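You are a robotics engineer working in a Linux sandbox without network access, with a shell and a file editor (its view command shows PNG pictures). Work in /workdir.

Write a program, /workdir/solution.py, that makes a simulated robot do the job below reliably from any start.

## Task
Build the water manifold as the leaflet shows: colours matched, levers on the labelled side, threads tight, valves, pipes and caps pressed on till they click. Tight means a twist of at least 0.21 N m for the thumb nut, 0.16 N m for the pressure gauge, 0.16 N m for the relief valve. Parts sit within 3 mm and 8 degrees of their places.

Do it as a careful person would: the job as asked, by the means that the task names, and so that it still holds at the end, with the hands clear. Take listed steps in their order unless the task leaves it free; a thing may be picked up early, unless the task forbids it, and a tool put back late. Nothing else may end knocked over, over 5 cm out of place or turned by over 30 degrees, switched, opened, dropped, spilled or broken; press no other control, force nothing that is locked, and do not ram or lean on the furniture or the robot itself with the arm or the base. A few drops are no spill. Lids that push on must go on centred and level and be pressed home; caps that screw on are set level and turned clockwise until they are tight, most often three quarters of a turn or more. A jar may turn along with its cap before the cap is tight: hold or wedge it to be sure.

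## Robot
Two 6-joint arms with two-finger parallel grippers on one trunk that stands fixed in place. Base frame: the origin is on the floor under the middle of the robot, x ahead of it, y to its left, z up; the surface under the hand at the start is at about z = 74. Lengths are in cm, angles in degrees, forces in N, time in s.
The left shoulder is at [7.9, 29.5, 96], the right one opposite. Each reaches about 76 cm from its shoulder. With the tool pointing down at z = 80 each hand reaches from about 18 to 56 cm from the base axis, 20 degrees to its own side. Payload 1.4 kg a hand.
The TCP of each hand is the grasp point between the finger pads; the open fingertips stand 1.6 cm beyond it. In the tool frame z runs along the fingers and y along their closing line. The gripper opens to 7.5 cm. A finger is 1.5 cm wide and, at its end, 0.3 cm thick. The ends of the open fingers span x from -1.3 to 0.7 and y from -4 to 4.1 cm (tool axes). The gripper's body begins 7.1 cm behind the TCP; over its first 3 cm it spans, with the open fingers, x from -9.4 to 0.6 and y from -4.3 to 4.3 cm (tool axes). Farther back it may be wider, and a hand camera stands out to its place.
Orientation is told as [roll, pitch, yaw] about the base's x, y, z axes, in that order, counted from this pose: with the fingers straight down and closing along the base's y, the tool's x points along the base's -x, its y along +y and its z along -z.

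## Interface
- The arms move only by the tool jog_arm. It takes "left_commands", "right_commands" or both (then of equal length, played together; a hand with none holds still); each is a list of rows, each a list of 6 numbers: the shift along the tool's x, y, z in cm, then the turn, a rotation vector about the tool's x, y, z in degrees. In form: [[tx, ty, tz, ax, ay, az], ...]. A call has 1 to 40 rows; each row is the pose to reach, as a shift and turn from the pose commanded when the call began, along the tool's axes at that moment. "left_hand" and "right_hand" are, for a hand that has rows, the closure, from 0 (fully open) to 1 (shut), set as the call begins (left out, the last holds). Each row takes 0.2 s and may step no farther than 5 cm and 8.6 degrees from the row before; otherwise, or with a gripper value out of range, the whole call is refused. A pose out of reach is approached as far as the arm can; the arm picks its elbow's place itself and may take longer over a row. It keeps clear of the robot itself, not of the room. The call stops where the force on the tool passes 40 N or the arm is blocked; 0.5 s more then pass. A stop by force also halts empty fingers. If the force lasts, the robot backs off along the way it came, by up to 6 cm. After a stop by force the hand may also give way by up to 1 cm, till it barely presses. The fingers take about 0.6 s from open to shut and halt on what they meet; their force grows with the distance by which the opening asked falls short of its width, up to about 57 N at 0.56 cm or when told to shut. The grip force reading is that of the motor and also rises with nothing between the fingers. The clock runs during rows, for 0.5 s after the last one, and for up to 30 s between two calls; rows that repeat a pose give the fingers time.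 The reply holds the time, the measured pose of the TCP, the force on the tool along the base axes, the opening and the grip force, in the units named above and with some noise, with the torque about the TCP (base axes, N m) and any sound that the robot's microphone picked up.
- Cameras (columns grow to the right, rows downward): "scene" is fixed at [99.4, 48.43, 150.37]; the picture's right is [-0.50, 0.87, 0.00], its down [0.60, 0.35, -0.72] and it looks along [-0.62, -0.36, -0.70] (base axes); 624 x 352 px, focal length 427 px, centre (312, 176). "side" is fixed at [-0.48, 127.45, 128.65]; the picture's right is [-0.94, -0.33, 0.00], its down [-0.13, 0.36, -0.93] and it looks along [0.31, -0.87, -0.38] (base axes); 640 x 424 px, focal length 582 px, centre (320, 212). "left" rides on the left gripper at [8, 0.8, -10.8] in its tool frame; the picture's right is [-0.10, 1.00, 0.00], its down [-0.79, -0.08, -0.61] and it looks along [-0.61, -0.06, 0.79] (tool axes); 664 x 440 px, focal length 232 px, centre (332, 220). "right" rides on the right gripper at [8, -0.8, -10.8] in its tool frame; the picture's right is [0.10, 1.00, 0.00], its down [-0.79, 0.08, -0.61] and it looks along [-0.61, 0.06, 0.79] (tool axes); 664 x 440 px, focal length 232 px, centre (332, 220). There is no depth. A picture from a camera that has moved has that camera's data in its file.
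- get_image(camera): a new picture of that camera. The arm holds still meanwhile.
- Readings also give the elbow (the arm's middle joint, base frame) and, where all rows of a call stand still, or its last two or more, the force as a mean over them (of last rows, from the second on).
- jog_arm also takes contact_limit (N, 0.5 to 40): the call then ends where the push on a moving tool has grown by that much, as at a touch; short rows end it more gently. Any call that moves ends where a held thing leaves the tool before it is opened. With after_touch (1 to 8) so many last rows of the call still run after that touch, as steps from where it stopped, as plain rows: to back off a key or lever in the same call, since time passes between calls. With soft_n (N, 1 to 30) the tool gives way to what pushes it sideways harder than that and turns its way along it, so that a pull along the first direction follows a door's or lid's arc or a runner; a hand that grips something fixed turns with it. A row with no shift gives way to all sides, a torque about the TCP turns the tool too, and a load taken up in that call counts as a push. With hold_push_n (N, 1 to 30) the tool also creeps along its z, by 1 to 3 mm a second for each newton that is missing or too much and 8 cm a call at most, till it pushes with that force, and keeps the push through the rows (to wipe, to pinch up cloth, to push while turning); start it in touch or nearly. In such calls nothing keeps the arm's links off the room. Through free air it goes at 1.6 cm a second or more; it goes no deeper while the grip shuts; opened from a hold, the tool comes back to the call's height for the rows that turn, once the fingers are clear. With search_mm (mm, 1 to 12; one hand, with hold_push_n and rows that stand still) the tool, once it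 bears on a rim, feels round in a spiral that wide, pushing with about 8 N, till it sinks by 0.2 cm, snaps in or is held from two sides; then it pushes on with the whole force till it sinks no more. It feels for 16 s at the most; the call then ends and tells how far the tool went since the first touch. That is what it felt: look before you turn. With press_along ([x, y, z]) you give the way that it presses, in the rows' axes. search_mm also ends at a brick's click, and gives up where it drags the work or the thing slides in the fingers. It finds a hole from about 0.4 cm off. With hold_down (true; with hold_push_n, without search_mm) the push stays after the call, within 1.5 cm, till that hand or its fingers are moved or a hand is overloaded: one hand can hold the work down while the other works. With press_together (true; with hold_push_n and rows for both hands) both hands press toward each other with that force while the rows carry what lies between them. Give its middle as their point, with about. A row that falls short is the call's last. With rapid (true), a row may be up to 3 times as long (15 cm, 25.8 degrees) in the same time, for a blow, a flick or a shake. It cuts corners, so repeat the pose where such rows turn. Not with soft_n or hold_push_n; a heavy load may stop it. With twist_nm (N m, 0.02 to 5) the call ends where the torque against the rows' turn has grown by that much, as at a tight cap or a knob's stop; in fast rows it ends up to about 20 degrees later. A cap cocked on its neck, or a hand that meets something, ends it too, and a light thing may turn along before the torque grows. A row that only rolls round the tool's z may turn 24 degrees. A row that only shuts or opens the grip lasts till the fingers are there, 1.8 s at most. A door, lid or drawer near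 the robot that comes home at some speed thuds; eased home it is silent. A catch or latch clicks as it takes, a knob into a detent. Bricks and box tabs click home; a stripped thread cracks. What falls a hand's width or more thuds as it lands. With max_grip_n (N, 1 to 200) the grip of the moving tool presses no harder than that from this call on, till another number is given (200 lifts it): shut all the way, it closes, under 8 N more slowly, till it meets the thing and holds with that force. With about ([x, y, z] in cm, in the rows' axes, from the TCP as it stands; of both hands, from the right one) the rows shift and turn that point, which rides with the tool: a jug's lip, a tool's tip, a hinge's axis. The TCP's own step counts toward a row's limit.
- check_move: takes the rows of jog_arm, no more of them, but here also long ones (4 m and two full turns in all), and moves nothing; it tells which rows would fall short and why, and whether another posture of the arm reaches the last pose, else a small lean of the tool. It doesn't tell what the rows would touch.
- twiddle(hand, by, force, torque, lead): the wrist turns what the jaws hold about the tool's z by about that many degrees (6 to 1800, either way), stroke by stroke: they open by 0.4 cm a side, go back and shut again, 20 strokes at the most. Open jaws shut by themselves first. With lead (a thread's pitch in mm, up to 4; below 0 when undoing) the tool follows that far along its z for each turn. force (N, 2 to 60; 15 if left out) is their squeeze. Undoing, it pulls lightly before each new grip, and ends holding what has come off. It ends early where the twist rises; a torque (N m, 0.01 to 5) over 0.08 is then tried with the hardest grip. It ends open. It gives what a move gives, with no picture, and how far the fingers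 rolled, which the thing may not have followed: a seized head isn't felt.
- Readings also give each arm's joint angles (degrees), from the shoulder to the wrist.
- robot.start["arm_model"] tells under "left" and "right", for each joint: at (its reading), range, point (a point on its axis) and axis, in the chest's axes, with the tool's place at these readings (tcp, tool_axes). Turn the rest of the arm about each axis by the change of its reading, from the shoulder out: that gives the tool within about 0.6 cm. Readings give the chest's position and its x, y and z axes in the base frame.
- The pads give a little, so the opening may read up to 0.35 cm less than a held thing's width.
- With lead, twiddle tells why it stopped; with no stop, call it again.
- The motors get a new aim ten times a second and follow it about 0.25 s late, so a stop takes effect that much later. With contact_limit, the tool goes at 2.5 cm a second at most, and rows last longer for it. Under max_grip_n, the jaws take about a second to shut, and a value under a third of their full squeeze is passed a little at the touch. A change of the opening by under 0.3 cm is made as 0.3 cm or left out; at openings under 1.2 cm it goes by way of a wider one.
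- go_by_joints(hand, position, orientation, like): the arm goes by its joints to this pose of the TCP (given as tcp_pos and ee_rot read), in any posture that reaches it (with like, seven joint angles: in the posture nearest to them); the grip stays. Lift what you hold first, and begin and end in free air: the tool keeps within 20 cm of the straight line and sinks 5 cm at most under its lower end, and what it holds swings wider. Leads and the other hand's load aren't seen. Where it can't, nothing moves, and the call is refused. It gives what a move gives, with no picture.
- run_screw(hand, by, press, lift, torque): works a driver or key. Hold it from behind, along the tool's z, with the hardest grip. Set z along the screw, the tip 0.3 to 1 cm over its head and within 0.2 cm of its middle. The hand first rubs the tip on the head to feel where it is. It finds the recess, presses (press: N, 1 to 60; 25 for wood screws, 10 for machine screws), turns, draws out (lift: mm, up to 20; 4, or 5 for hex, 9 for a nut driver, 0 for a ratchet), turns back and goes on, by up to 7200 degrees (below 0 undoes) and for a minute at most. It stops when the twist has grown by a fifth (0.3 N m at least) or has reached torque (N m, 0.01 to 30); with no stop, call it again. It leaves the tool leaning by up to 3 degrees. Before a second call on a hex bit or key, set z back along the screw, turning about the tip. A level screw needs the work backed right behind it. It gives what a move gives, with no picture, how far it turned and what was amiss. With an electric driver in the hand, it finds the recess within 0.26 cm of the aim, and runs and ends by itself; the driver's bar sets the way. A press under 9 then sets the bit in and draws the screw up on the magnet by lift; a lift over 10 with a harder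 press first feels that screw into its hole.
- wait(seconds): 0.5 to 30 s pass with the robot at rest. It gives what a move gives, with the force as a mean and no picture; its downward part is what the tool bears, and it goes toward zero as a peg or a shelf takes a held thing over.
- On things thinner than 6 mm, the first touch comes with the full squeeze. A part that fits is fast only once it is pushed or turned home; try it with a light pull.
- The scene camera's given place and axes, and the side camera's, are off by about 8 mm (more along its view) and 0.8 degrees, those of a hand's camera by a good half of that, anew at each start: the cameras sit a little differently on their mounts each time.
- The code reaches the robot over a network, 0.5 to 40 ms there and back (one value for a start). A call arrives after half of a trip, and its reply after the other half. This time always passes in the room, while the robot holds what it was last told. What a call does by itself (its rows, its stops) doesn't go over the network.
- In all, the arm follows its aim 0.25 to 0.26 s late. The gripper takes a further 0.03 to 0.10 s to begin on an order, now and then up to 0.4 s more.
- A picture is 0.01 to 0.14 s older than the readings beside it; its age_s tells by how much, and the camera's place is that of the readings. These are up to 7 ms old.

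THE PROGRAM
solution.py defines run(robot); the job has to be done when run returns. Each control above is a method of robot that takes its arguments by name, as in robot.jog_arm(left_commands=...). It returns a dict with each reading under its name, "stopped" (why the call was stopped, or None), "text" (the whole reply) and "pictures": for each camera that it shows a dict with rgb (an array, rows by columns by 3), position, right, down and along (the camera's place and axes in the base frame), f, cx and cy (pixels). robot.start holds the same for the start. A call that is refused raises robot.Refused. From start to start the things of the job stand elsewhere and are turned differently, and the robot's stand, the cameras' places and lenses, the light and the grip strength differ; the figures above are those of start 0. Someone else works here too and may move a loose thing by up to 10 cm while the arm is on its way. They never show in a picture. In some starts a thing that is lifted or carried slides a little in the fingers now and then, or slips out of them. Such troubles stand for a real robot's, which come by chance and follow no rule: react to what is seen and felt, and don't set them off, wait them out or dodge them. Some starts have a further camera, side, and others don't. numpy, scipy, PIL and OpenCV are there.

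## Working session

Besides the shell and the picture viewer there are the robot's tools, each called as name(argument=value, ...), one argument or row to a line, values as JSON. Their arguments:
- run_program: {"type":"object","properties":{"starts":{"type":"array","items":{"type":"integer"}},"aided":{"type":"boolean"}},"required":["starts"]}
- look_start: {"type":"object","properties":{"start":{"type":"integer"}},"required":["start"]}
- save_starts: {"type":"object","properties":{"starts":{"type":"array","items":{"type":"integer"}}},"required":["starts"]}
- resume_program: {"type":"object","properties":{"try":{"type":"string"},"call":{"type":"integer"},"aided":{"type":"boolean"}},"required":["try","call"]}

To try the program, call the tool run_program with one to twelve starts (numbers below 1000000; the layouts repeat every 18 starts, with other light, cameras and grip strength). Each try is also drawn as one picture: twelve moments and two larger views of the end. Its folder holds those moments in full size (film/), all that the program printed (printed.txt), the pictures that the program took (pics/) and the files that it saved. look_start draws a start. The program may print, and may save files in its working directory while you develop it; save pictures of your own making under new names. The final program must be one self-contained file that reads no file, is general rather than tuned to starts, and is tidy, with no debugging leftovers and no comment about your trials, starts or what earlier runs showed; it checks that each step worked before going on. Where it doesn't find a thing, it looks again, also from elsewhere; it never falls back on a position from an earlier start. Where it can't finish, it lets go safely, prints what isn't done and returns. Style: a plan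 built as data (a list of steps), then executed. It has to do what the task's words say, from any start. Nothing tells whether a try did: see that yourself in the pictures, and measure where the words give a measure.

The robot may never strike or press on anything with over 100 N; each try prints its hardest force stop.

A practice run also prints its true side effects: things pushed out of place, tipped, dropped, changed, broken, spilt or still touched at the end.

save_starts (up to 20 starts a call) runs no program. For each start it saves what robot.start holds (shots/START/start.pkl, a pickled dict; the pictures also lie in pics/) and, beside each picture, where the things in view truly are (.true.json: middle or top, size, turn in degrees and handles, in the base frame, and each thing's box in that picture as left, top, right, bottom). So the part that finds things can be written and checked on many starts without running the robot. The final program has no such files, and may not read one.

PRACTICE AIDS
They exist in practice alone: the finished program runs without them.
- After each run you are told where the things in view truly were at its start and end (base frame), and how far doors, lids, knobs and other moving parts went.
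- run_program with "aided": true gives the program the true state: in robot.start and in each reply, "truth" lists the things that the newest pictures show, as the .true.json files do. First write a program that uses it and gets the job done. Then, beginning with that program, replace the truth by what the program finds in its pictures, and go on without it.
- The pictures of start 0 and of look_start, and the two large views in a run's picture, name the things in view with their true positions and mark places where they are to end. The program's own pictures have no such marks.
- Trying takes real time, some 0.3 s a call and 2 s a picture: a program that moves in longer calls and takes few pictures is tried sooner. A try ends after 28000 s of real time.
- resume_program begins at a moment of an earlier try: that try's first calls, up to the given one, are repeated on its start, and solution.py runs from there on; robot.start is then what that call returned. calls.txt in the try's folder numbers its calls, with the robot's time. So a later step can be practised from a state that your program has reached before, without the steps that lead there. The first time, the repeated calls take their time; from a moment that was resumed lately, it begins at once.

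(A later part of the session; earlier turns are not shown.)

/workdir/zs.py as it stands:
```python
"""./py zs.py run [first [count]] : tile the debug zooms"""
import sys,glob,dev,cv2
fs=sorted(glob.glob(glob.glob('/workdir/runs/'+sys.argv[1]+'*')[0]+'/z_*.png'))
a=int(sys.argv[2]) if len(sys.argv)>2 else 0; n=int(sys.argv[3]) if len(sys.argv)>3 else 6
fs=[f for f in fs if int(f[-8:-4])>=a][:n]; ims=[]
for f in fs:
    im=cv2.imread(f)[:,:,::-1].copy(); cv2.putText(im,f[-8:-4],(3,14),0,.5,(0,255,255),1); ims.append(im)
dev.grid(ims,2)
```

run_program(
  starts=[0],
  aided=true,
)

```text
start 0: the program ran to its end; ended at 330 s after 260 calls; force stops 0; side effects: none; picture: runs/015_start0/film.png
truly, at the start (base frame, cm): mounting plate middle [45.5, 4.0, 76.7], turned -90.0 degrees; manifold bar middle [28.7, 3.0, 76.1], turned -82.0 degrees; spacer sleeve middle [34.3, 53.0, 75.1], turned -124.0 degrees; spacer sleeve middle [39.8, 52.7, 75.1], turned 149.0 degrees; thumb nut middle [31.5, 46.4, 75.2], turned -84.0 degrees; thumb nut middle [29.4, 37.6, 75.2], turned 178.0 degrees; blue lever valve middle [56.5, 39.4, 75.0], turned -8.0 degrees; blue pipe middle [48.5, -25.7, 77.8], turned -90.0 degrees; test cap middle [41.0, -20.1, 75.5], turned -90.0 degrees; red lever valve middle [42.7, 43.4, 75.4], turned 85.0 degrees; red pipe middle [45.1, -47.8, 74.9], turned -139.0 degrees; test cap middle [41.0, -25.7, 75.5], turned -90.0 degrees; white lever valve middle [47.5, 28.1, 76.9], turned -90.0 degrees; white pipe middle [48.5, -20.1, 77.8], turned -90.0 degrees; test cap middle [41.0, -31.3, 75.5], turned -90.0 degrees; green lever valve middle [44.7, 38.4, 75.4], turned -9.0 degrees
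truly, at the end (base frame, cm): mounting plate middle [45.5, 4.0, 76.7], turned -90.0 degrees; manifold bar middle [44.2, 4.1, 79.2], turned -90.0 degrees; spacer sleeve middle [45.5, -11.3, 76.0], turned 149.0 degrees; spacer sleeve middle [45.5, 19.2, 76.0], turned 88.0 degrees; thumb nut middle [31.5, 46.4, 75.2], turned -84.0 degrees; thumb nut middle [29.4, 37.6, 75.2], turned 178.0 degrees; blue lever valve middle [56.5, 39.4, 75.0], turned -8.0 degrees; blue pipe middle [48.5, -25.7, 77.8], turned -90.0 degrees; test cap middle [41.0, -20.1, 75.5], turned -90.0 degrees; red lever valve middle [42.7, 43.4, 75.4], turned 85.0 degrees; red pipe middle [45.1, -47.8, 74.9], turned -139.0 degrees; test cap middle [41.0, -25.7, 75.5], turned -90.0 degrees; white lever valve middle [47.5, 28.1, 76.9], turned -90.0 degrees; white pipe middle [48.5, -20.1, 77.8], turned -90.0 degrees; test cap middle [41.0, -31.3, 75.5], turned -90.0 degrees; green lever valve middle [44.7, 38.4, 75.4], turned -9.0 degrees
```

```bash
cd /workdir; tail -n +22 runs/015_start0/dbg.txt | cut -c1-200; ./py zs.py 015 0 6
```

```text
[125] checkpoint 
[125] spacer sleeve left True 5.0
[128] track True 0.9517287125964498 0.9322033898305084 [ 0.01  0.01 -0.    0.22  0.11 -0.07] 3.970039876364237
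[132] track True 0.9370031448795442 0.9285714285714286 [ 0.02 -0.01 -0.    0.    0.01  0.05]
[133] down [-0.1   0.25 -0.04  0.11  0.08 -0.2 ] [ 0.2  0.2 -0.2]
[141] settle False [-0.08 -0.32  0.    0.18  0.1   0.17]
[142] shut 2.04 2.17 [ 0.01 -0.26  0.1   0.13  0.09  0.1 ]
[145] held 37 1.0 [-0.04 -0.46 -0.04 -0.09  0.   -0.06] [-0.04 -0.7  -0.04 -0.26  0.   -0.14] 2.04
[148] held 31 0.8857142857142857 [-0.07 -1.05  0.04 -0.12 -0.   -0.  ] 2.04
[148] mount 178 0.978021978021978 [-0.02  0.15  0.19  0.13  0.07 -0.  ] [0.02 0.01 0.07]
[156] settle False [ 0.13 -0.08 -0.03 -0.04 -0.05  0.08]
[158] held 34 0.9714285714285714 [ 0.03 -0.13  0.01 -0.01 -0.    0.02] 2.04
[158] mount 181 0.9576719576719577 [-0.06  0.18  0.05  0.08 -0.03  0.02] [0.02 0.01 0.06]
[160] settle True [ 0.01 -0.12 -0.13  0.03  0.01  0.05]
[160] checkpoint 
[161]   feel [0. 0.] [0.08 0.   5.17] [-0.03 -0.08 -0.25] [ 2.6 -1.1  1.1] [([0.0, 15.3, 6.0], 2, 88.0)]
[162]   feel [0. 0.] [0.06 0.01 4.79] [-0.1  -0.11 -0.32] [ 4.3 -0.9  0.5] [([0.0, 15.3, 5.6], 2, 88.0)]
[163]   feel [0. 0.] [ 0.09 -0.02  4.5 ] [-0.18 -0.08 -0.46] [0.7 0.2 2.1] [([0.0, 15.3, 5.4], 1, 88.0)]
[164]   feel [-0.04 -0.02] [ 0.02 -0.08  4.13] [-0.22  0.02 -0.38] [ 0.7 -1.3  0.1] [([-0.1, 15.2, 5.0], 1, 88.0)]
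[164] in True
[165]   lower [-0.06 -0.18  0.13  0.05 -0.1   3.34] [-0.14  0.03 -0.21] [-0.5  1.1  0.2]
[166]   lower [-0.06 -0.18  0.11  0.09 -0.1   2.68] [-0.11  0.   -0.33] [ 2.7 -0.5  1.7]
[167]   lower [-0.03  0.01  0.13  0.08 -0.11  2.  ] [-0.05  0.03 -0.32] [-4.6  2.1  1.3]
[168]   lower [-0.01  0.11  0.12  0.15 -0.12  1.29] [-0.08  0.03 -0.29] [-1.9  0.2  0.8]
[169]   lower [ 0.    0.2   0.1   0.16 -0.12  0.66] [-0.05  0.   -0.37] [-2.2 -0.3  1.7]
[170]   lower [ 0.12  0.28  0.14  0.18 -0.1   0.05] [-0.05  0.01 -0.39] [0.3 1.2 2.3]
[171]   lower [ 0.12  0.29  0.14  0.18 -0.13  0.04] [-0.01  0.04 -0.54] [-0.7  0.3  1.5]
[173]   open 3.34 [-1.7  0.5  0.4]
[174] checkpoint 
[174] spacer sleeve left True 29.999999999999996
[177] track True 0.9899426469037527 1.0 [ 0.01  0.01 -0.    0.08  0.06 -0.18] 3.970039876364237
[181] track True 0.9734159708023071 1.0 [-0.   -0.01  0.    0.01  0.02  0.02]
[182] down [-0.13  0.18  0.   -0.   -0.04 -0.18] [0.7 0.8 0.8]
[185] settle True [ 0.1  -0.15 -0.06  0.07  0.    0.06]
[186] shut 2.04 2.17 [ 0.1  -0.15 -0.06  0.07  0.    0.06]
[189] held 41 1.0 [ 0.15  0.07 -0.08 -0.08 -0.    0.05] [ 0.15 -0.11 -0.08 -0.17 -0.    0.02] 2.04
[193] held 41 1.0 [ 0.06 -0.03 -0.01  0.    0.   -0.  ] 2.04
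[193] mount 0 0.0 [0. 0. 0. 0. 0. 0.] [482.25  45.33 482.02]
[195] settle True [ 0.01 -0.01  0.01  0.05  0.03  0.04]
[197] held 35 0.8333333333333334 [ 0.05 -0.79 -0.03  0.01  0.   -0.  ] 2.04
[197] mount 0 0.0 [0. 0. 0. 0. 0. 0.] [482.25  45.33 482.02]
[201] settle True [ 0.16 -0.01  0.12  0.01  0.01 -0.07]
[201] checkpoint 
[202]   feel [0. 0.] [0.03 0.02 5.23] [ 0.02  0.06 -0.48] [-1.3  0.   0.5] [([-0.1, -15.2, 6.2], 0, 149.0)]
[203]   feel [0. 0.] [0.08 0.04 4.98] [ 0.04  0.12 -0.5 ] [0.9 0.4 0.6] [([-0.1, -15.2, 5.9], 0, 149.0)]
[204]   feel [0. 0.] [-0.04  0.15  4.63] [ 0.07 -0.04 -0.4 ] [ 1.6 -2.9  1.6] [([-0.2, -15.1, 5.5], 1, 149.0)]
[205]   feel [-0.04 -0.02] [ 0.08 -0.01  4.49] [ 0.03  0.02 -0.61] [-1.7  2.2  1.2] [([-0.1, -15.2, 5.4], 0, 149.0)]
[206]   feel [ 0.02 -0.06] [ 0.01 -0.04  4.39] [ 0.04  0.01 -0.65] [ 2.3 -2.4  0.8] [([-0.1, -15.2, 5.3], 0, 149.0)]
[207]   feel [ 0.08 -0.01] [ 0.02 -0.05  4.18] [ 0.03 -0.02 -0.54] [-0.7  1.   0.3] [([-0.1, -15.2, 5.1], 0, 149.0)]
[207] in True
[208]   lower [-0.15 -0.13 -0.06  0.01 -0.05  3.7 ] [ 0.1   0.07 -0.52] [ 4.8 -4.9  0.4]
[209]   lower [-0.09 -0.05 -0.03  0.02 -0.05  3.18] [-0.01 -0.01 -0.48] [-2.7  4.   0.7]
[210]   lower [-0.09 -0.05 -0.11  0.07 -0.11  2.67] [-0.11  0.01 -0.49] [-0.7  0.3  1.2]
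[211]   lower [-0.09 -0.05 -0.08  0.06 -0.07  2.02] [-0.02 -0.01 -0.35] [ 2.7 -2.6 -0.5]
[212]   lower [-0.09 -0.05 -0.06  0.09 -0.09  1.41] [-0.02  0.04 -0.39] [-0.7  0.5 -0.3]
[213]   lower [ 0.09  0.18 -0.05  0.04 -0.04  0.78] [ 0.04 -0.01 -0.37] [-2.2  1.8  0.9]
[214]   lower [-0.09 -0.05 -0.07  0.1  -0.08  0.33] [-0.04  0.02 -0.55] [-1.1  0.5  0.6]
[215]   lower [-0.09 -0.05  0.05  0.15 -0.1  -0.05] [-0.05  0.05 -0.45] [-0.9  0.2  0.2]
[216]   lower [-0.09 -0.05  0.05  0.15 -0.1  -0.04] [-0.02  0.03 -0.46] [0.  0.3 1.9]
[218]   open 3.32 [ 1.8 -2.  -0.4]
[219] checkpoint 
[219] manifold bar left True 10.0
[222] track True 0.5376991544868523 0.7681473456121344 [-0.36 -0.56  0.06  0.2  -0.15 -0.12] 7.5
[226] track True 0.43472427118834966 0.7839116719242902 [ 0.09 -0.47 -0.01  0.03  0.01 -0.  ]
[227] down [ 0.44 -0.26  0.06 -0.03  0.01 -0.1 ] [-0.6 -0.7  2.3]
[228] settle True [ 0.44 -0.26  0.12 -0.03  0.01 -0.03]
[229] shut 5.92 5.97 [ 0.34 -0.28  0.08 -0.02 -0.03 -0.03]
[232] held 760 0.7569721115537849 [-0.22 -0.18 -0.02 -0.01  0.01 -0.  ] [-0.22 -0.52 -0.02 -0.01  0.01  0.03] 5.92
[235] held 686 0.6839481555333998 [-0.04 -0.24  0.    0.01 -0.    0.01] 5.92
[235] mount 136 0.9645390070921985 [-0.1  -0.13  0.19  0.18  0.07  0.1 ] [0.02 0.22 0.05]
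[243] settle False [ 0.14  0.29 -0.48  0.12 -0.01 -0.14]
[245] held 684 0.6833166833166833 [ 0.02  0.48  0.1   0.02  0.   -0.  ] 5.92
[245] mount 161 0.9147727272727273 [-0.09 -0.11  0.06  0.07 -0.1   0.15] [0.02 0.05 0.03]
[250] settle True [ 0.14  0.13  0.22 -0.01  0.04 -0.13]
[250] checkpoint 
[251]   feel [0. 0.] [ 0.18 -0.14  3.08] [ 0.36 -0.42  1.39] [ 7.7 -5.2 -4.7] [([-1.0, -0.2, 6.0], 1, -90.0)]
[252]   feel [0. 0.] [-0.08 -0.02  2.39] [ 0.42 -0.4   1.64] [ 6.3 -4.3 -4.7] [([-1.3, -0.1, 5.3], 1, -90.0)]
[253]   feel [0. 0.] [-0.06 -0.04  2.3 ] [ 0.46 -0.39  1.27] [ 1.4 -0.7 -3. ] [([-1.3, -0.1, 5.2], 1, -90.0)]
[254]   feel [-0.04 -0.02] [-0.04 -0.19  2.07] [ 0.4  -0.36  1.06] [-0.7  1.4 -3.2] [([-1.2, -0.1, 4.9], 1, -90.0)]
[254] in True
[255]   lower [-0.37 -0.76 -0.07 -0.05  0.1   0.11] [ 0.29 -0.33  0.96] [ 3.6 -2.6 -2. ]
[256]   lower [-0.01 -2.21  0.14  0.03  0.29 -0.07] [ 0.21 -0.25 -0.44] [ 3.8 -5.2  3.3]
[257]   lower [-0.08 -2.52  0.11  0.03  0.29 -0.06] [ 0.12 -0.14 -0.44] [ 2.3 -4.   2.6]
[259]   open 7.12 [0.9 0.2 0.2]
[260] checkpoint 
```

```bash
cd /workdir; ls -la . src; wc -l src/*.py; cat solution.py
```

```text
.:
total 208
drwxr-xr-x  9 agent agent  4096 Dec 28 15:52 .
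drwxr-xr-x 22 root  root   4096 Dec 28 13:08 ..
drwxr-xr-x  2 agent agent  4096 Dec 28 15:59 __pycache__
-rw-r--r--  1 agent agent  4016 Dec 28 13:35 ba.py
-rw-r--r--  1 agent agent  4022 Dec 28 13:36 ba2.py
-rwxr-xr-x  1 agent agent    77 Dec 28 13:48 build.sh
-rw-r--r--  1 agent agent  5263 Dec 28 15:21 colours.py
-rw-r--r--  1 agent agent   914 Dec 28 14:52 data.py
-rw-r--r--  1 agent agent  2645 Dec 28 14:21 dev.py
-rw-r--r--  1 agent agent  1622 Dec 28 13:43 em.py
-rw-r--r--  1 agent agent  2077 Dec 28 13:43 em2.py
-rw-r--r--  1 agent agent  3795 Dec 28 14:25 geo.py
-rw-r--r--  1 agent agent   558 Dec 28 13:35 kin.py
-rw-r--r--  1 agent agent  4644 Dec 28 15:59 lab.py
drwxr-xr-x  2 agent agent  4096 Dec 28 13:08 pics
-rwxr-xr-x  1 agent agent   103 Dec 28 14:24 py
-rw-r--r--  1 agent agent   931 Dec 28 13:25 rec.py
-rw-r--r--  1 agent agent  1948 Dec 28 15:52 recal.py
-rw-r--r--  1 agent agent    36 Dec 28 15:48 resume.txt
drwxr-xr-x 26 agent agent  4096 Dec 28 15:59 runs
drwxr-xr-x 20 agent agent  4096 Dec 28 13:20 shots
-rw-r--r--  1 agent agent  1113 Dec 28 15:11 show.py
-rw-r--r--  1 agent agent 85544 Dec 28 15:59 sol.py
-rw-r--r--  1 agent agent   681 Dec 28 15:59 solution.py
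drwxr-xr-x  2 agent agent  4096 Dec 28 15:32 src
drwxr-xr-x  3 agent agent  4096 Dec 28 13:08 start0
drwxr-xr-x  3 agent agent  4096 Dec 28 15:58 tmp
-rw-r--r--  1 agent agent   441 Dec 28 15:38 zs.py

src:
total 104
drwxr-xr-x 2 agent agent  4096 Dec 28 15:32 .
drwxr-xr-x 9 agent agent  4096 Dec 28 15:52 ..
-rw-r--r-- 1 agent agent  3594 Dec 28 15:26 10_geometry.py
-rw-r--r-- 1 agent agent  3152 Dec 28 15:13 20_solids.py
-rw-r--r-- 1 agent agent  8177 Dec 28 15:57 25_parts.py
-rw-r--r-- 1 agent agent  2421 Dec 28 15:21 27_colours.py
-rw-r--r-- 1 agent agent 10756 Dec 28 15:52 30_vision.py
-rw-r--r-- 1 agent agent 10356 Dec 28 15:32 35_detect.py
-rw-r--r-- 1 agent agent  7237 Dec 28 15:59 40_arm.py
-rw-r--r-- 1 agent agent  3248 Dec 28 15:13 45_scene.py
-rw-r--r-- 1 agent agent 10924 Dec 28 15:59 50_motion.py
-rw-r--r-- 1 agent agent 11363 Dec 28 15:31 60_world.py
-rw-r--r-- 1 agent agent  7156 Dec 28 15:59 70_plan.py
-rw-r--r-- 1 agent agent  7160 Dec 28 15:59 80_skills.py
  124 src/10_geometry.py
   69 src/20_solids.py
  149 src/25_parts.py
   33 src/27_colours.py
  213 src/30_vision.py
  194 src/35_detect.py
  130 src/40_arm.py
   79 src/45_scene.py
  211 src/50_motion.py
  204 src/60_world.py
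  150 src/70_plan.py
  141 src/80_skills.py
 1697 total
import sys; sys.path.insert(0,'/workdir')
from lab import *
def run(robot):
    robot,state=begin(robot)
    try:
        scene,arms=(state or startup(robot))[:2]; checkpoint((scene,arms))
        for kind,y,z,rise in ((SPACER,15.21,.8,4.7),(SPACER,-15.21,.8,4.7),(BAR,0,3,2.5)):
            p,c=fetch(scene,arms,kind,y,z,rise); arm=c.arm
            seat=present(arm,c.end,rise); checkpoint((scene,arms,c,seat))
            ok=feel_in(arm,seat,rise); log('in',ok)
            if not ok: return
            lower(arm,seat); p.frame,p.fitted=c.end,True
            let_go(arm,min(c.grasp.span+1.2,OPEN),6); checkpoint((scene,arms))
    except Exception: log(traceback.format_exc())
```

```bash
cd /workdir; cat src/10_geometry.py src/20_solids.py src/25_parts.py src/27_colours.py
```

```text
"""Builds the water manifold with both arms.

Lengths are in cm, angles in radians unless a name says otherwise, poses are 4 x 4 matrices.
Each arm is calibrated against the mounting plate with its own hand camera; parts are found
and measured by fitting simple solid models to the pictures. The job itself is the list PLAN.
"""
import copy
import functools
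import math
from dataclasses import dataclass

import cv2
import numpy as np
from scipy import ndimage
from scipy.spatial import ConvexHull
from scipy.spatial.transform import Rotation

X, Y, Z = np.eye(3)
DEG = math.pi / 180
TABLE = 74.0
TOOL_DOWN = np.diag([-1.0, 1.0, -1.0])
CROSS = np.cross(np.eye(3)[:, None], np.eye(3)).swapaxes(1, 2)


class Trouble(Exception):
    """A step did not work out."""


# ---------------------------------------------------------------- geometry

def unit(v):
    return v / (np.linalg.norm(v, axis=-1, keepdims=True) + 1e-12)


def size(v):
    return float(np.linalg.norm(v))


def dot(a, b):
    return (a * b).sum(-1)


def turn(rotvec):
    """The rotation matrices of one rotation vector or of an array of them."""
    rotvec = np.asarray(rotvec, float)
    angle = np.linalg.norm(rotvec, axis=-1)[..., None, None]
    skew = np.tensordot(unit(rotvec), CROSS, 1)
    return np.eye(3) + np.sin(angle) * skew + (1 - np.cos(angle)) * skew @ skew


def about(axis, angles):
    return turn(np.asarray(angles, float)[..., None] * axis)


def rotvec_of(rotation):
    return Rotation.from_matrix(rotation).as_rotvec()


def wrap(angle):
    return (angle + math.pi) % (2 * math.pi) - math.pi


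def angle_about(axis, a, b):
    return np.arctan2(dot(axis, np.cross(a, b)), dot(a, b) - dot(a, axis) * dot(b, axis))


def angle_between(a, b):
    return np.arctan2(np.linalg.norm(np.cross(a, b), axis=-1), dot(a, b))


def pose(position=(0, 0, 0), rotation=np.eye(3)):
    result = np.zeros(np.broadcast_shapes(np.shape(position)[:-1], rotation.shape[:-2]) + (4, 4))
    result[..., :3, :3], result[..., :3, 3], result[..., 3, 3] = rotation, position, 1
    return result


def turned(rotation, vector):
    return (rotation[..., :3, :3] @ np.asarray(vector, float)[..., None])[..., 0]


def inverse(frame):
    back = frame[..., :3, :3].swapaxes(-1, -2)
    return pose(-turned(back, frame[..., :3, 3]), back)


def apply(frame, points):
    """Many points through one frame, or one point through many frames."""
    if frame.ndim == 2:
        return np.asarray(points, float) @ frame[:3, :3].T + frame[:3, 3]
    return turned(frame, points) + frame[..., :3, 3]


def swing(rotation, pivot):
    """The rigid motion that turns about a point."""
    return pose(pivot - turned(rotation, pivot), rotation)


def shifted(frame, shift):
    return pose(shift) @ frame


def nudged(frame, twist):
    """The frame turned about its own origin by twist[:3] and shifted by twist[3:], in outer axes."""
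    return pose(frame[:3, 3] + twist[..., 3:], turn(twist[..., :3]) @ frame[:3, :3])


def twist_between(start, end):
    return np.r_[rotvec_of(end[:3, :3] @ start[:3, :3].T), end[:3, 3] - start[:3, 3]]


def heading(frame):
    return math.atan2(frame[1, 0], frame[0, 0])


def tool_pose(position, yaw=0.0, pitch=0.0, roll=0.0):
    """A pose of the tool; with all angles zero the fingers point down and close along y."""
    return pose(position, about(Z, yaw) @ about(Y, pitch) @ about(X, roll) @ TOOL_DOWN)


def combinations(*ranges):
    """Every combination of the ranges' values, as one flat array for each range."""
    return [values.ravel() for values in np.meshgrid(*ranges, indexing="ij")]


# ---------------------------------------------------------------- solid models

COLOURS = 12
WOOD, BRASS, BLACK, RED, GREEN, BLUE, WHITE, GREY, BRIGHT, COPPER, YELLOW, SHINY = range(COLOURS)


class Solid:
    """A convex piece of a thing, in the thing's own axes."""

    def __init__(self, corners, colour):
        hull = ConvexHull(corners)
        self.corners, self.faces = hull.points[hull.vertices], hull.points[hull.simplices]
        self.planes = np.unique(hull.equations.round(6), axis=0)
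        self.centre = self.corners.mean(0)
        self.reach = np.linalg.norm(self.corners - self.centre, axis=1).max()
        self.colour = colour

    def entry(self, origin, rays):
        """How far along each ray it enters the solid; infinite where it misses."""
        slope = rays @ self.planes[:, :3].T
        with np.errstate(divide="ignore", invalid="ignore"):
            meets = -(self.planes[:, :3] @ origin + self.planes[:, 3]) / slope
        near = np.where(slope < 0, meets, -np.inf).max(1)
        far = np.where(slope > 0, meets, np.inf).min(1)
        return np.where((near < far) & (near > 0), near, np.inf)

    def distance(self, points):
        """A lower bound of the distance to the solid, below zero inside."""
        return (points @ self.planes[:, :3].T + self.planes[:, 3]).max(1)

    def skin(self, spacing):
        """Points that cover the surface, the corners first."""
        points = [self.corners]
        for face in self.faces:
            count = int(2 * np.ptp(face, axis=0).max() / spacing) + 1
            a, b = combinations(range(count + 1), range(count + 1))
            points.append(np.c_[a, b, count - a - b][a + b <= count] @ face / count)
        points = np.vstack(points)
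        return points[np.unique(np.floor(points / spacing), axis=0, return_index=True)[1]]


def lathe(colour, *rings, sides=24, phase=0.0, at=None):
    """A solid of revolution about z from (diameter, height) rings; few sides give a prism."""
    angles = phase + np.arange(sides) * 2 * math.pi / sides
    grow = 2 / (1 + math.cos(math.pi / sides)) if sides > 8 else 1.0
    corners = np.vstack([np.c_[np.cos(angles) * grow * d / 2, np.sin(angles) * grow * d / 2, np.full(sides, z)]
                         for d, z in rings])
    return Solid(corners if at is None else apply(at, corners), colour)


def box(colour, xs, ys, zs):
    return Solid([(x, y, z) for x in xs for y in ys for z in zs], colour)


def cast(bodies, origin, rays):
    """Distance and colour of what each ray meets first among (solids, pose) pairs."""
    depth, colour = np.full(len(rays), np.inf), np.full(len(rays), WOOD)
    for solids, frame in bodies:
        start, local = apply(inverse(frame), origin), rays @ frame[:3, :3]
        for solid in solids:
            towards = solid.centre - start
            near = np.flatnonzero(towards @ towards - (local @ towards) ** 2 < solid.reach ** 2)
            if len(near):
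                meets = solid.entry(start, local[near])
                first = meets < depth[near]
                depth[near[first]], colour[near[first]] = meets[first], solid.colour
    return depth, colour


# ---------------------------------------------------------------- the things of the job and the hand

@dataclass
class Grip:
    """A place at which the fingers may take a part: their tips pass it by the depth.

    Turns are directions of the closing line in degrees, and the offset moves the place along it.
    """
    height: float
    width: float
    depth: float
    turns: tuple = (0,)
    offset: float = 0.0
    cost: float = 0.0
    lean: int = 110


@dataclass(eq=False)
class Kind:
    """A sort of part. Its z axis points up once it is fitted, and its origin is the middle of its foot."""
    name: str
    solids: list
    grips: list = ()
    rests: list = ()
    keyed: bool = False

    def __post_init__(self):
        corners = np.vstack([solid.corners for solid in self.solids])
        self.height = corners[:, 2].max()
        self.middle = Z * self.height / 2
        self.reach = np.linalg.norm(corners - self.middle, axis=1).max()
        self.skin = np.vstack([solid.skin(max(0.6, self.reach / 20)) for solid in self.solids])
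        rotations = [about(Y, tilt * DEG) @ about(Z, spin * DEG) for tilt, spin in [(0, 0), *self.rests]]
        self.rests = [pose(-turned(rotation, self.middle) * [1, 1, 0] - Z * (corners @ rotation[2]).min(), rotation)
                      for rotation in rotations]
        self.faces = {}

    def face(self, direction):
        """Points that stand for the part as seen along a direction, with their colours, and points just around it."""
        key = tuple(np.round(direction * 8).astype(int))
        if key not in self.faces:
            along = unit(np.array(key, float))
            axes = np.linalg.svd(along[None])[2][1:]
            cell = min(math.sqrt(ConvexHull(self.skin @ axes.T).volume / 90), 0.6)
            ticks = cell * np.arange(-int(self.reach / cell) - 2, int(self.reach / cell) + 3)
            points = self.middle + np.c_[tuple(combinations(ticks, ticks))] @ axes
            eye = self.middle - 300 * along
            depth, colour = cast([(self.solids, np.eye(4))], eye, unit(points - eye))
            hit = np.isfinite(depth)
            apart, (rows, columns) = ndimage.distance_transform_edt(~hit.reshape(len(ticks), -1), return_indices=True)
            ring, nearest = (apart.ravel() > 1) & (apart.ravel() <= 2), (rows * len(ticks) + columns).ravel()
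            points = eye + unit(points - eye) * depth[nearest, None]
            inner, ring = hit & (colour != SHINY), np.flatnonzero(ring & (colour[nearest] != SHINY))[::2]
            points[inner] -= 0.08 * unit((points[inner] - self.middle) @ axes.T @ axes)
            self.faces[key] = (np.vstack([points[inner], points[ring]]), np.r_[colour[inner], colour[nearest[ring]]],
                               inner.sum(), inner.sum() * cell ** 2)
        return self.faces[key]


PLATE_LENGTH, PLATE_WIDTH, PLATE_TOP, STUD_TOP, STUD_SPAN = 33.5, 8.86, 0.8, 5.5, 15.21
TAB, BAR_TOP, PORT_TOP, STUB_TOP, STUB_SPAN = 0.42, 2.8, 4.3, 4.0, 11.28
PORTS = np.array([1.5, 0.5, -0.5, -1.5]) * 4.505
LABELLED = {"blue": BLUE, "red": RED, "white": WHITE, "green": GREEN}

PLATE = [box(GREY, (-PLATE_WIDTH / 2, PLATE_WIDTH / 2), (-PLATE_LENGTH / 2, PLATE_LENGTH / 2),
             (PLATE_TOP - 0.1, PLATE_TOP))]
STUDS = [lathe(SHINY, (0.78, PLATE_TOP), (0.78, STUD_TOP), sides=12, at=pose(Y * y)) for y in (STUD_SPAN, -STUD_SPAN)]
INLET = pose((0, 11.3, 1.3), about(Y, -90 * DEG))

BAR = Kind("manifold bar", [
    box(SHINY, (-1.24, 1.24), (-12.85, 12.85), (0, BAR_TOP - 0.05)),
    box(BRIGHT, (-1.25, 1.25), (-12.86, 12.86), (BAR_TOP - 0.05, BAR_TOP)),
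    box(SHINY, (-1.24, 1.24), (-16.59, 16.59), (0, TAB - 0.03)),
    *[box(BRIGHT, (-1.25, 1.25), (12.86 * k, 16.6 * k), (TAB - 0.03, TAB)) for k in (1, -1)],
    lathe(BRASS, (2.15, 1.25), (2.15, 2.1), sides=6, phase=30 * DEG, at=INLET),
    lathe(BRASS, (1.72, 2.1), (1.72, 3.68), (1.52, 3.78), at=INLET),
    *[lathe(BRASS, (1.08, BAR_TOP), (1.08, STUB_TOP - 0.08), (0.92, STUB_TOP), at=pose(Y * y))
      for y in (STUB_SPAN, -STUB_SPAN)],
    *[lathe(COPPER, (1.47, BAR_TOP), (1.47, PORT_TOP - 0.08), (1.31, PORT_TOP), at=pose(Y * y)) for y in PORTS]],
    [Grip(3.7, 5.97, 0.65, (0, 180), lean=30)], keyed=True)
SPACER = Kind("spacer sleeve", [lathe(BLACK, (2.17, 0), (2.17, 2.2))], [Grip(1.3, 2.17, 0.7)], [(90, 0)])
NUT = Kind("thumb nut", [lathe(BRASS, (2.76, 0.58), (2.76, 1.6), sides=12), lathe(BRASS, (1.6, 0), (1.6, 0.58))],
           [Grip(1.1, 2.72, 0.55, lean=40)], [(180, 0)])
GAUGE = Kind("pressure gauge", [
    lathe(BLACK, (4.25, 2.4), (4.55, 2.55), (4.55, 4.1), (4.35, 4.4), sides=32),
    lathe(BRIGHT, (4.07, 4.3), (4.07, 4.42), sides=32),
    lathe(BRASS, (2.08, 0), (2.08, 2.4), sides=6)], [Grip(3.4, 4.55, 0.9)], [(180, 0), (60, 0)])
RELIEF = Kind("relief valve", [
    lathe(BRASS, (2.08, 0), (2.08, 1.5), sides=6),
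    lathe(BRASS, (2.19, 1.5), (2.19, 3.8)),
    lathe(YELLOW, (2.75, 3.8), (2.75, 5.28), (2.16, 5.58))], [Grip(4.5, 2.75, 0.8)], [(83.6, 0)])
CAP = Kind("test cap", [lathe(BLACK, (2.66, 0), (2.66, 1.84), (2.0, 2.2))], [Grip(1.1, 2.66, 0.65)],
           [(90, 0), (180, 0)])
VALVES = {name: Kind(f"{name} lever valve", [
    lathe(BRASS, (2.34, 0), (2.34, 5.0)),
    box(colour, (-2.25, -1.65), (-0.57, 0.57), (1.39, 4.5))],
    [Grip(3.8, 2.34, 0.9, (0, 180)), Grip(3.6, 3.42, 0.8, (90, 270), -0.54, 0.3),
     Grip(3.2, 3.49, 0.7, (74, 106, 254, 286), -0.57, 0.6)], [(90, 74), (90, -74)], keyed=True)
    for name, colour in LABELLED.items()}
PIPES = {name: Kind(f"{name} pipe", [
    lathe(colour, (1.55, 0), (1.55, 5.0)),
    lathe(BRASS, (2.26, 5.0), (2.26, 5.55), sides=6),
    lathe(BRASS, (1.8, 5.55), (1.8, 6.8), (1.6, 6.9))], [Grip(6.2, 1.8, 0.5), Grip(3.6, 1.55, 0.45)], [(88, 30)])
    for name, colour in LABELLED.items()}
STOCK = {BAR: 1, SPACER: 2, NUT: 2, GAUGE: 1, RELIEF: 1, CAP: 4,
         **{kind: 1 for kind in [*VALVES.values(), *PIPES.values()]}}

TRAY_LENGTH, TRAY_WIDTH, TRAY_FLOOR, TRAY_RIM = 28.0, 25.0, 0.4, 1.25
TRAY = [box(WOOD, (-14, 14), (-12.5, 12.5), (0, TRAY_FLOOR)),
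        *[box(WOOD, (13.6 * k, 14 * k), (-12.5, 12.5), (0, TRAY_RIM)) for k in (1, -1)],
        *[box(WOOD, (-14, 14), (12.1 * k, 12.5 * k), (0, TRAY_RIM)) for k in (1, -1)]]
PEG_ROWS = {1: [(8.0, 2.83, 1.25), (8.0, 8.5, 1.25), (-0.9, 6.0, 0.7), (-8.5, 6.0, 0.7)],
            -1: [(8.5, 2.8, 1.0), (8.5, 8.4, 1.0), (-8.0, 5.1, 1.0)]}
PEGS = {side: [lathe(WOOD, (width, 0), (width, TRAY_RIM), sides=10, at=pose((x, y * k, 0)))
               for x, y, width in rows for k in (1, -1)] for side, rows in PEG_ROWS.items()}
TRUNK = [box(BLACK, (-8, 16.3), (-42.5, 42.5), (78, 85.9)), box(BLACK, (-8, 1), (-4, 4), (85, 150)),
         *[lathe(BLACK, (11, 85), (11, 102), sides=10, at=pose((6, y, 0))) for y in (30, -30)]]

OPEN, FINGERTIP = 7.5, 1.62
FINGER_CUTS = [(FINGERTIP, -0.56, 0.25, 0.25), (-1.12, -2.98, 0.75, 0.4), (-3.8, -6.0, 1.85, 0.8),
               (-5.2, -9.4, 2.5, 1.2), (-6.4, -9.4, 3.0, 1.5)]
FINGER = [Solid([corner for z, back, front_y, back_y in cuts
                 for corner in [(0.55, 0, z), (0.55, front_y, z), (back, 0, z), (back, back_y, z)]], BLACK)
          for cuts in zip(FINGER_CUTS, FINGER_CUTS[1:])]
PALM = [box(BLACK, (-9.4, 0.7), (-4.8, 4.8), (-9.0, -6.4))]
MIRROR = np.diag([1.0, -1.0, 1.0, 1.0])


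def hand_bodies(width):
    """The fingers and the gripper's body in the tool's axes."""
    return [(FINGER, pose(Y * width / 2)), (FINGER, MIRROR @ pose(Y * width / 2)), (PALM, np.eye(4))]


def balls(points, radius):
    return np.c_[points, np.full(len(points), radius)]


FINGER_BALLS = np.vstack([balls(solid.skin(spacing), radius) for solid, spacing, radius
                          in zip(FINGER, (0.5, 0.8, 1.2, 1.2), (0.0, 0.15, 0.3, 0.3))])
BODY_BALLS = np.vstack([balls(PALM[0].skin(1.6), 0.5), balls([(-4.4, 0, z) for z in (-11, -14, -17)], 3.8),
                        balls([(x, 0, -11.7) for x in (0, 2, 4, 6)], 1.5), balls([(8.7, 0, -11.6)], 2.7)])


def hand_balls(width):
    """Balls that cover the hand, as rows of place and radius in the tool's axes."""
    finger = FINGER_BALLS + [0, width / 2, 0, 0]
    return np.vstack([finger, finger * [1, -1, 1, 1], BODY_BALLS])


# Each colour is a mixture of Gaussians over log red, log green/red and log blue/red, all relative to the table's
# wood. A row holds the colour, a weight, the mean and the lower triangle of the covariance's square root.
SHADES = [
    (WOOD, 0.01, -0.47, -0.04, -0.09, 0.213, 0.005, 0.030, 0.000, 0.037, 0.054),
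    (WOOD, 0.06, -0.41, -0.04, -0.09, 0.202, 0.008, 0.029, 0.009, 0.037, 0.054),
    (WOOD, 0.93, 0.07, 0.00, 0.01, 0.163, 0.009, 0.025, 0.021, 0.020, 0.045),
    (BRASS, 0.01, -1.04, -0.27, -0.56, 0.268, 0.005, 0.064, -0.148, 0.072, 0.146),
    (BRASS, 0.34, -0.27, -0.22, -0.84, 0.145, 0.006, 0.041, -0.002, 0.073, 0.094),
    (BRASS, 0.03, -0.52, -0.15, -0.51, 0.266, 0.067, 0.071, 0.157, 0.133, 0.111),
    (BRASS, 0.54, 0.02, -0.06, -0.46, 0.226, 0.033, 0.036, 0.076, 0.062, 0.073),
    (BRASS, 0.09, 0.38, 0.14, 0.12, 0.121, 0.014, 0.064, 0.018, 0.168, 0.120),
    (BLACK, 0.02, -1.75, 0.16, 0.44, 0.217, -0.010, 0.044, -0.027, 0.048, 0.055),
    (BLACK, 0.40, -1.10, 0.06, 0.21, 0.202, 0.002, 0.039, 0.000, 0.054, 0.058),
    (BLACK, 0.59, -0.73, 0.14, 0.40, 0.229, 0.014, 0.029, 0.033, 0.026, 0.046),
    (RED, 0.19, -0.03, -0.31, -0.28, 0.252, 0.192, 0.204, 0.215, 0.209, 0.072),
    (RED, 0.81, 0.17, -0.65, -0.51, 0.161, 0.023, 0.108, 0.043, 0.142, 0.054),
    (GREEN, 0.59, -0.95, 0.53, 0.25, 0.181, -0.020, 0.104, -0.026, 0.097, 0.058),
    (GREEN, 0.41, -0.39, 0.48, 0.39, 0.280, -0.173, 0.152, -0.110, 0.130, 0.062),
    (BLUE, 0.86, -0.96, 0.39, 1.04, 0.230, 0.008, 0.090, 0.008, 0.137, 0.051),
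    (BLUE, 0.14, -0.75, 0.21, 0.72, 0.284, -0.013, 0.072, -0.031, 0.128, 0.061),
    (WHITE, 0.31, -0.16, 0.09, 0.24, 0.202, 0.010, 0.028, 0.024, 0.033, 0.048),
    (WHITE, 0.69, 0.00, 0.11, 0.29, 0.236, 0.027, 0.030, 0.062, 0.038, 0.048),
    (GREY, 1.00, -0.31, 0.22, 0.55, 0.153, 0.000, 0.023, 0.003, 0.011, 0.038),
    (BRIGHT, 0.15, -0.31, 0.13, 0.36, 0.231, -0.009, 0.036, -0.019, 0.043, 0.049),
    (BRIGHT, 0.85, 0.24, 0.17, 0.45, 0.214, 0.020, 0.032, 0.038, 0.035, 0.047),
    (COPPER, 0.13, -0.29, -0.13, -0.08, 0.292, 0.067, 0.074, 0.120, 0.138, 0.063),
    (COPPER, 0.73, -0.07, -0.23, -0.34, 0.282, 0.048, 0.053, 0.082, 0.101, 0.062),
    (COPPER, 0.14, 0.37, 0.12, 0.28, 0.122, 0.020, 0.100, 0.028, 0.187, 0.070),
    (YELLOW, 0.16, 0.02, -0.09, -1.12, 0.185, 0.016, 0.029, -0.071, 0.025, 0.132),
    (YELLOW, 0.84, 0.31, -0.03, -0.78, 0.140, 0.018, 0.033, 0.099, 0.148, 0.199),
]
```

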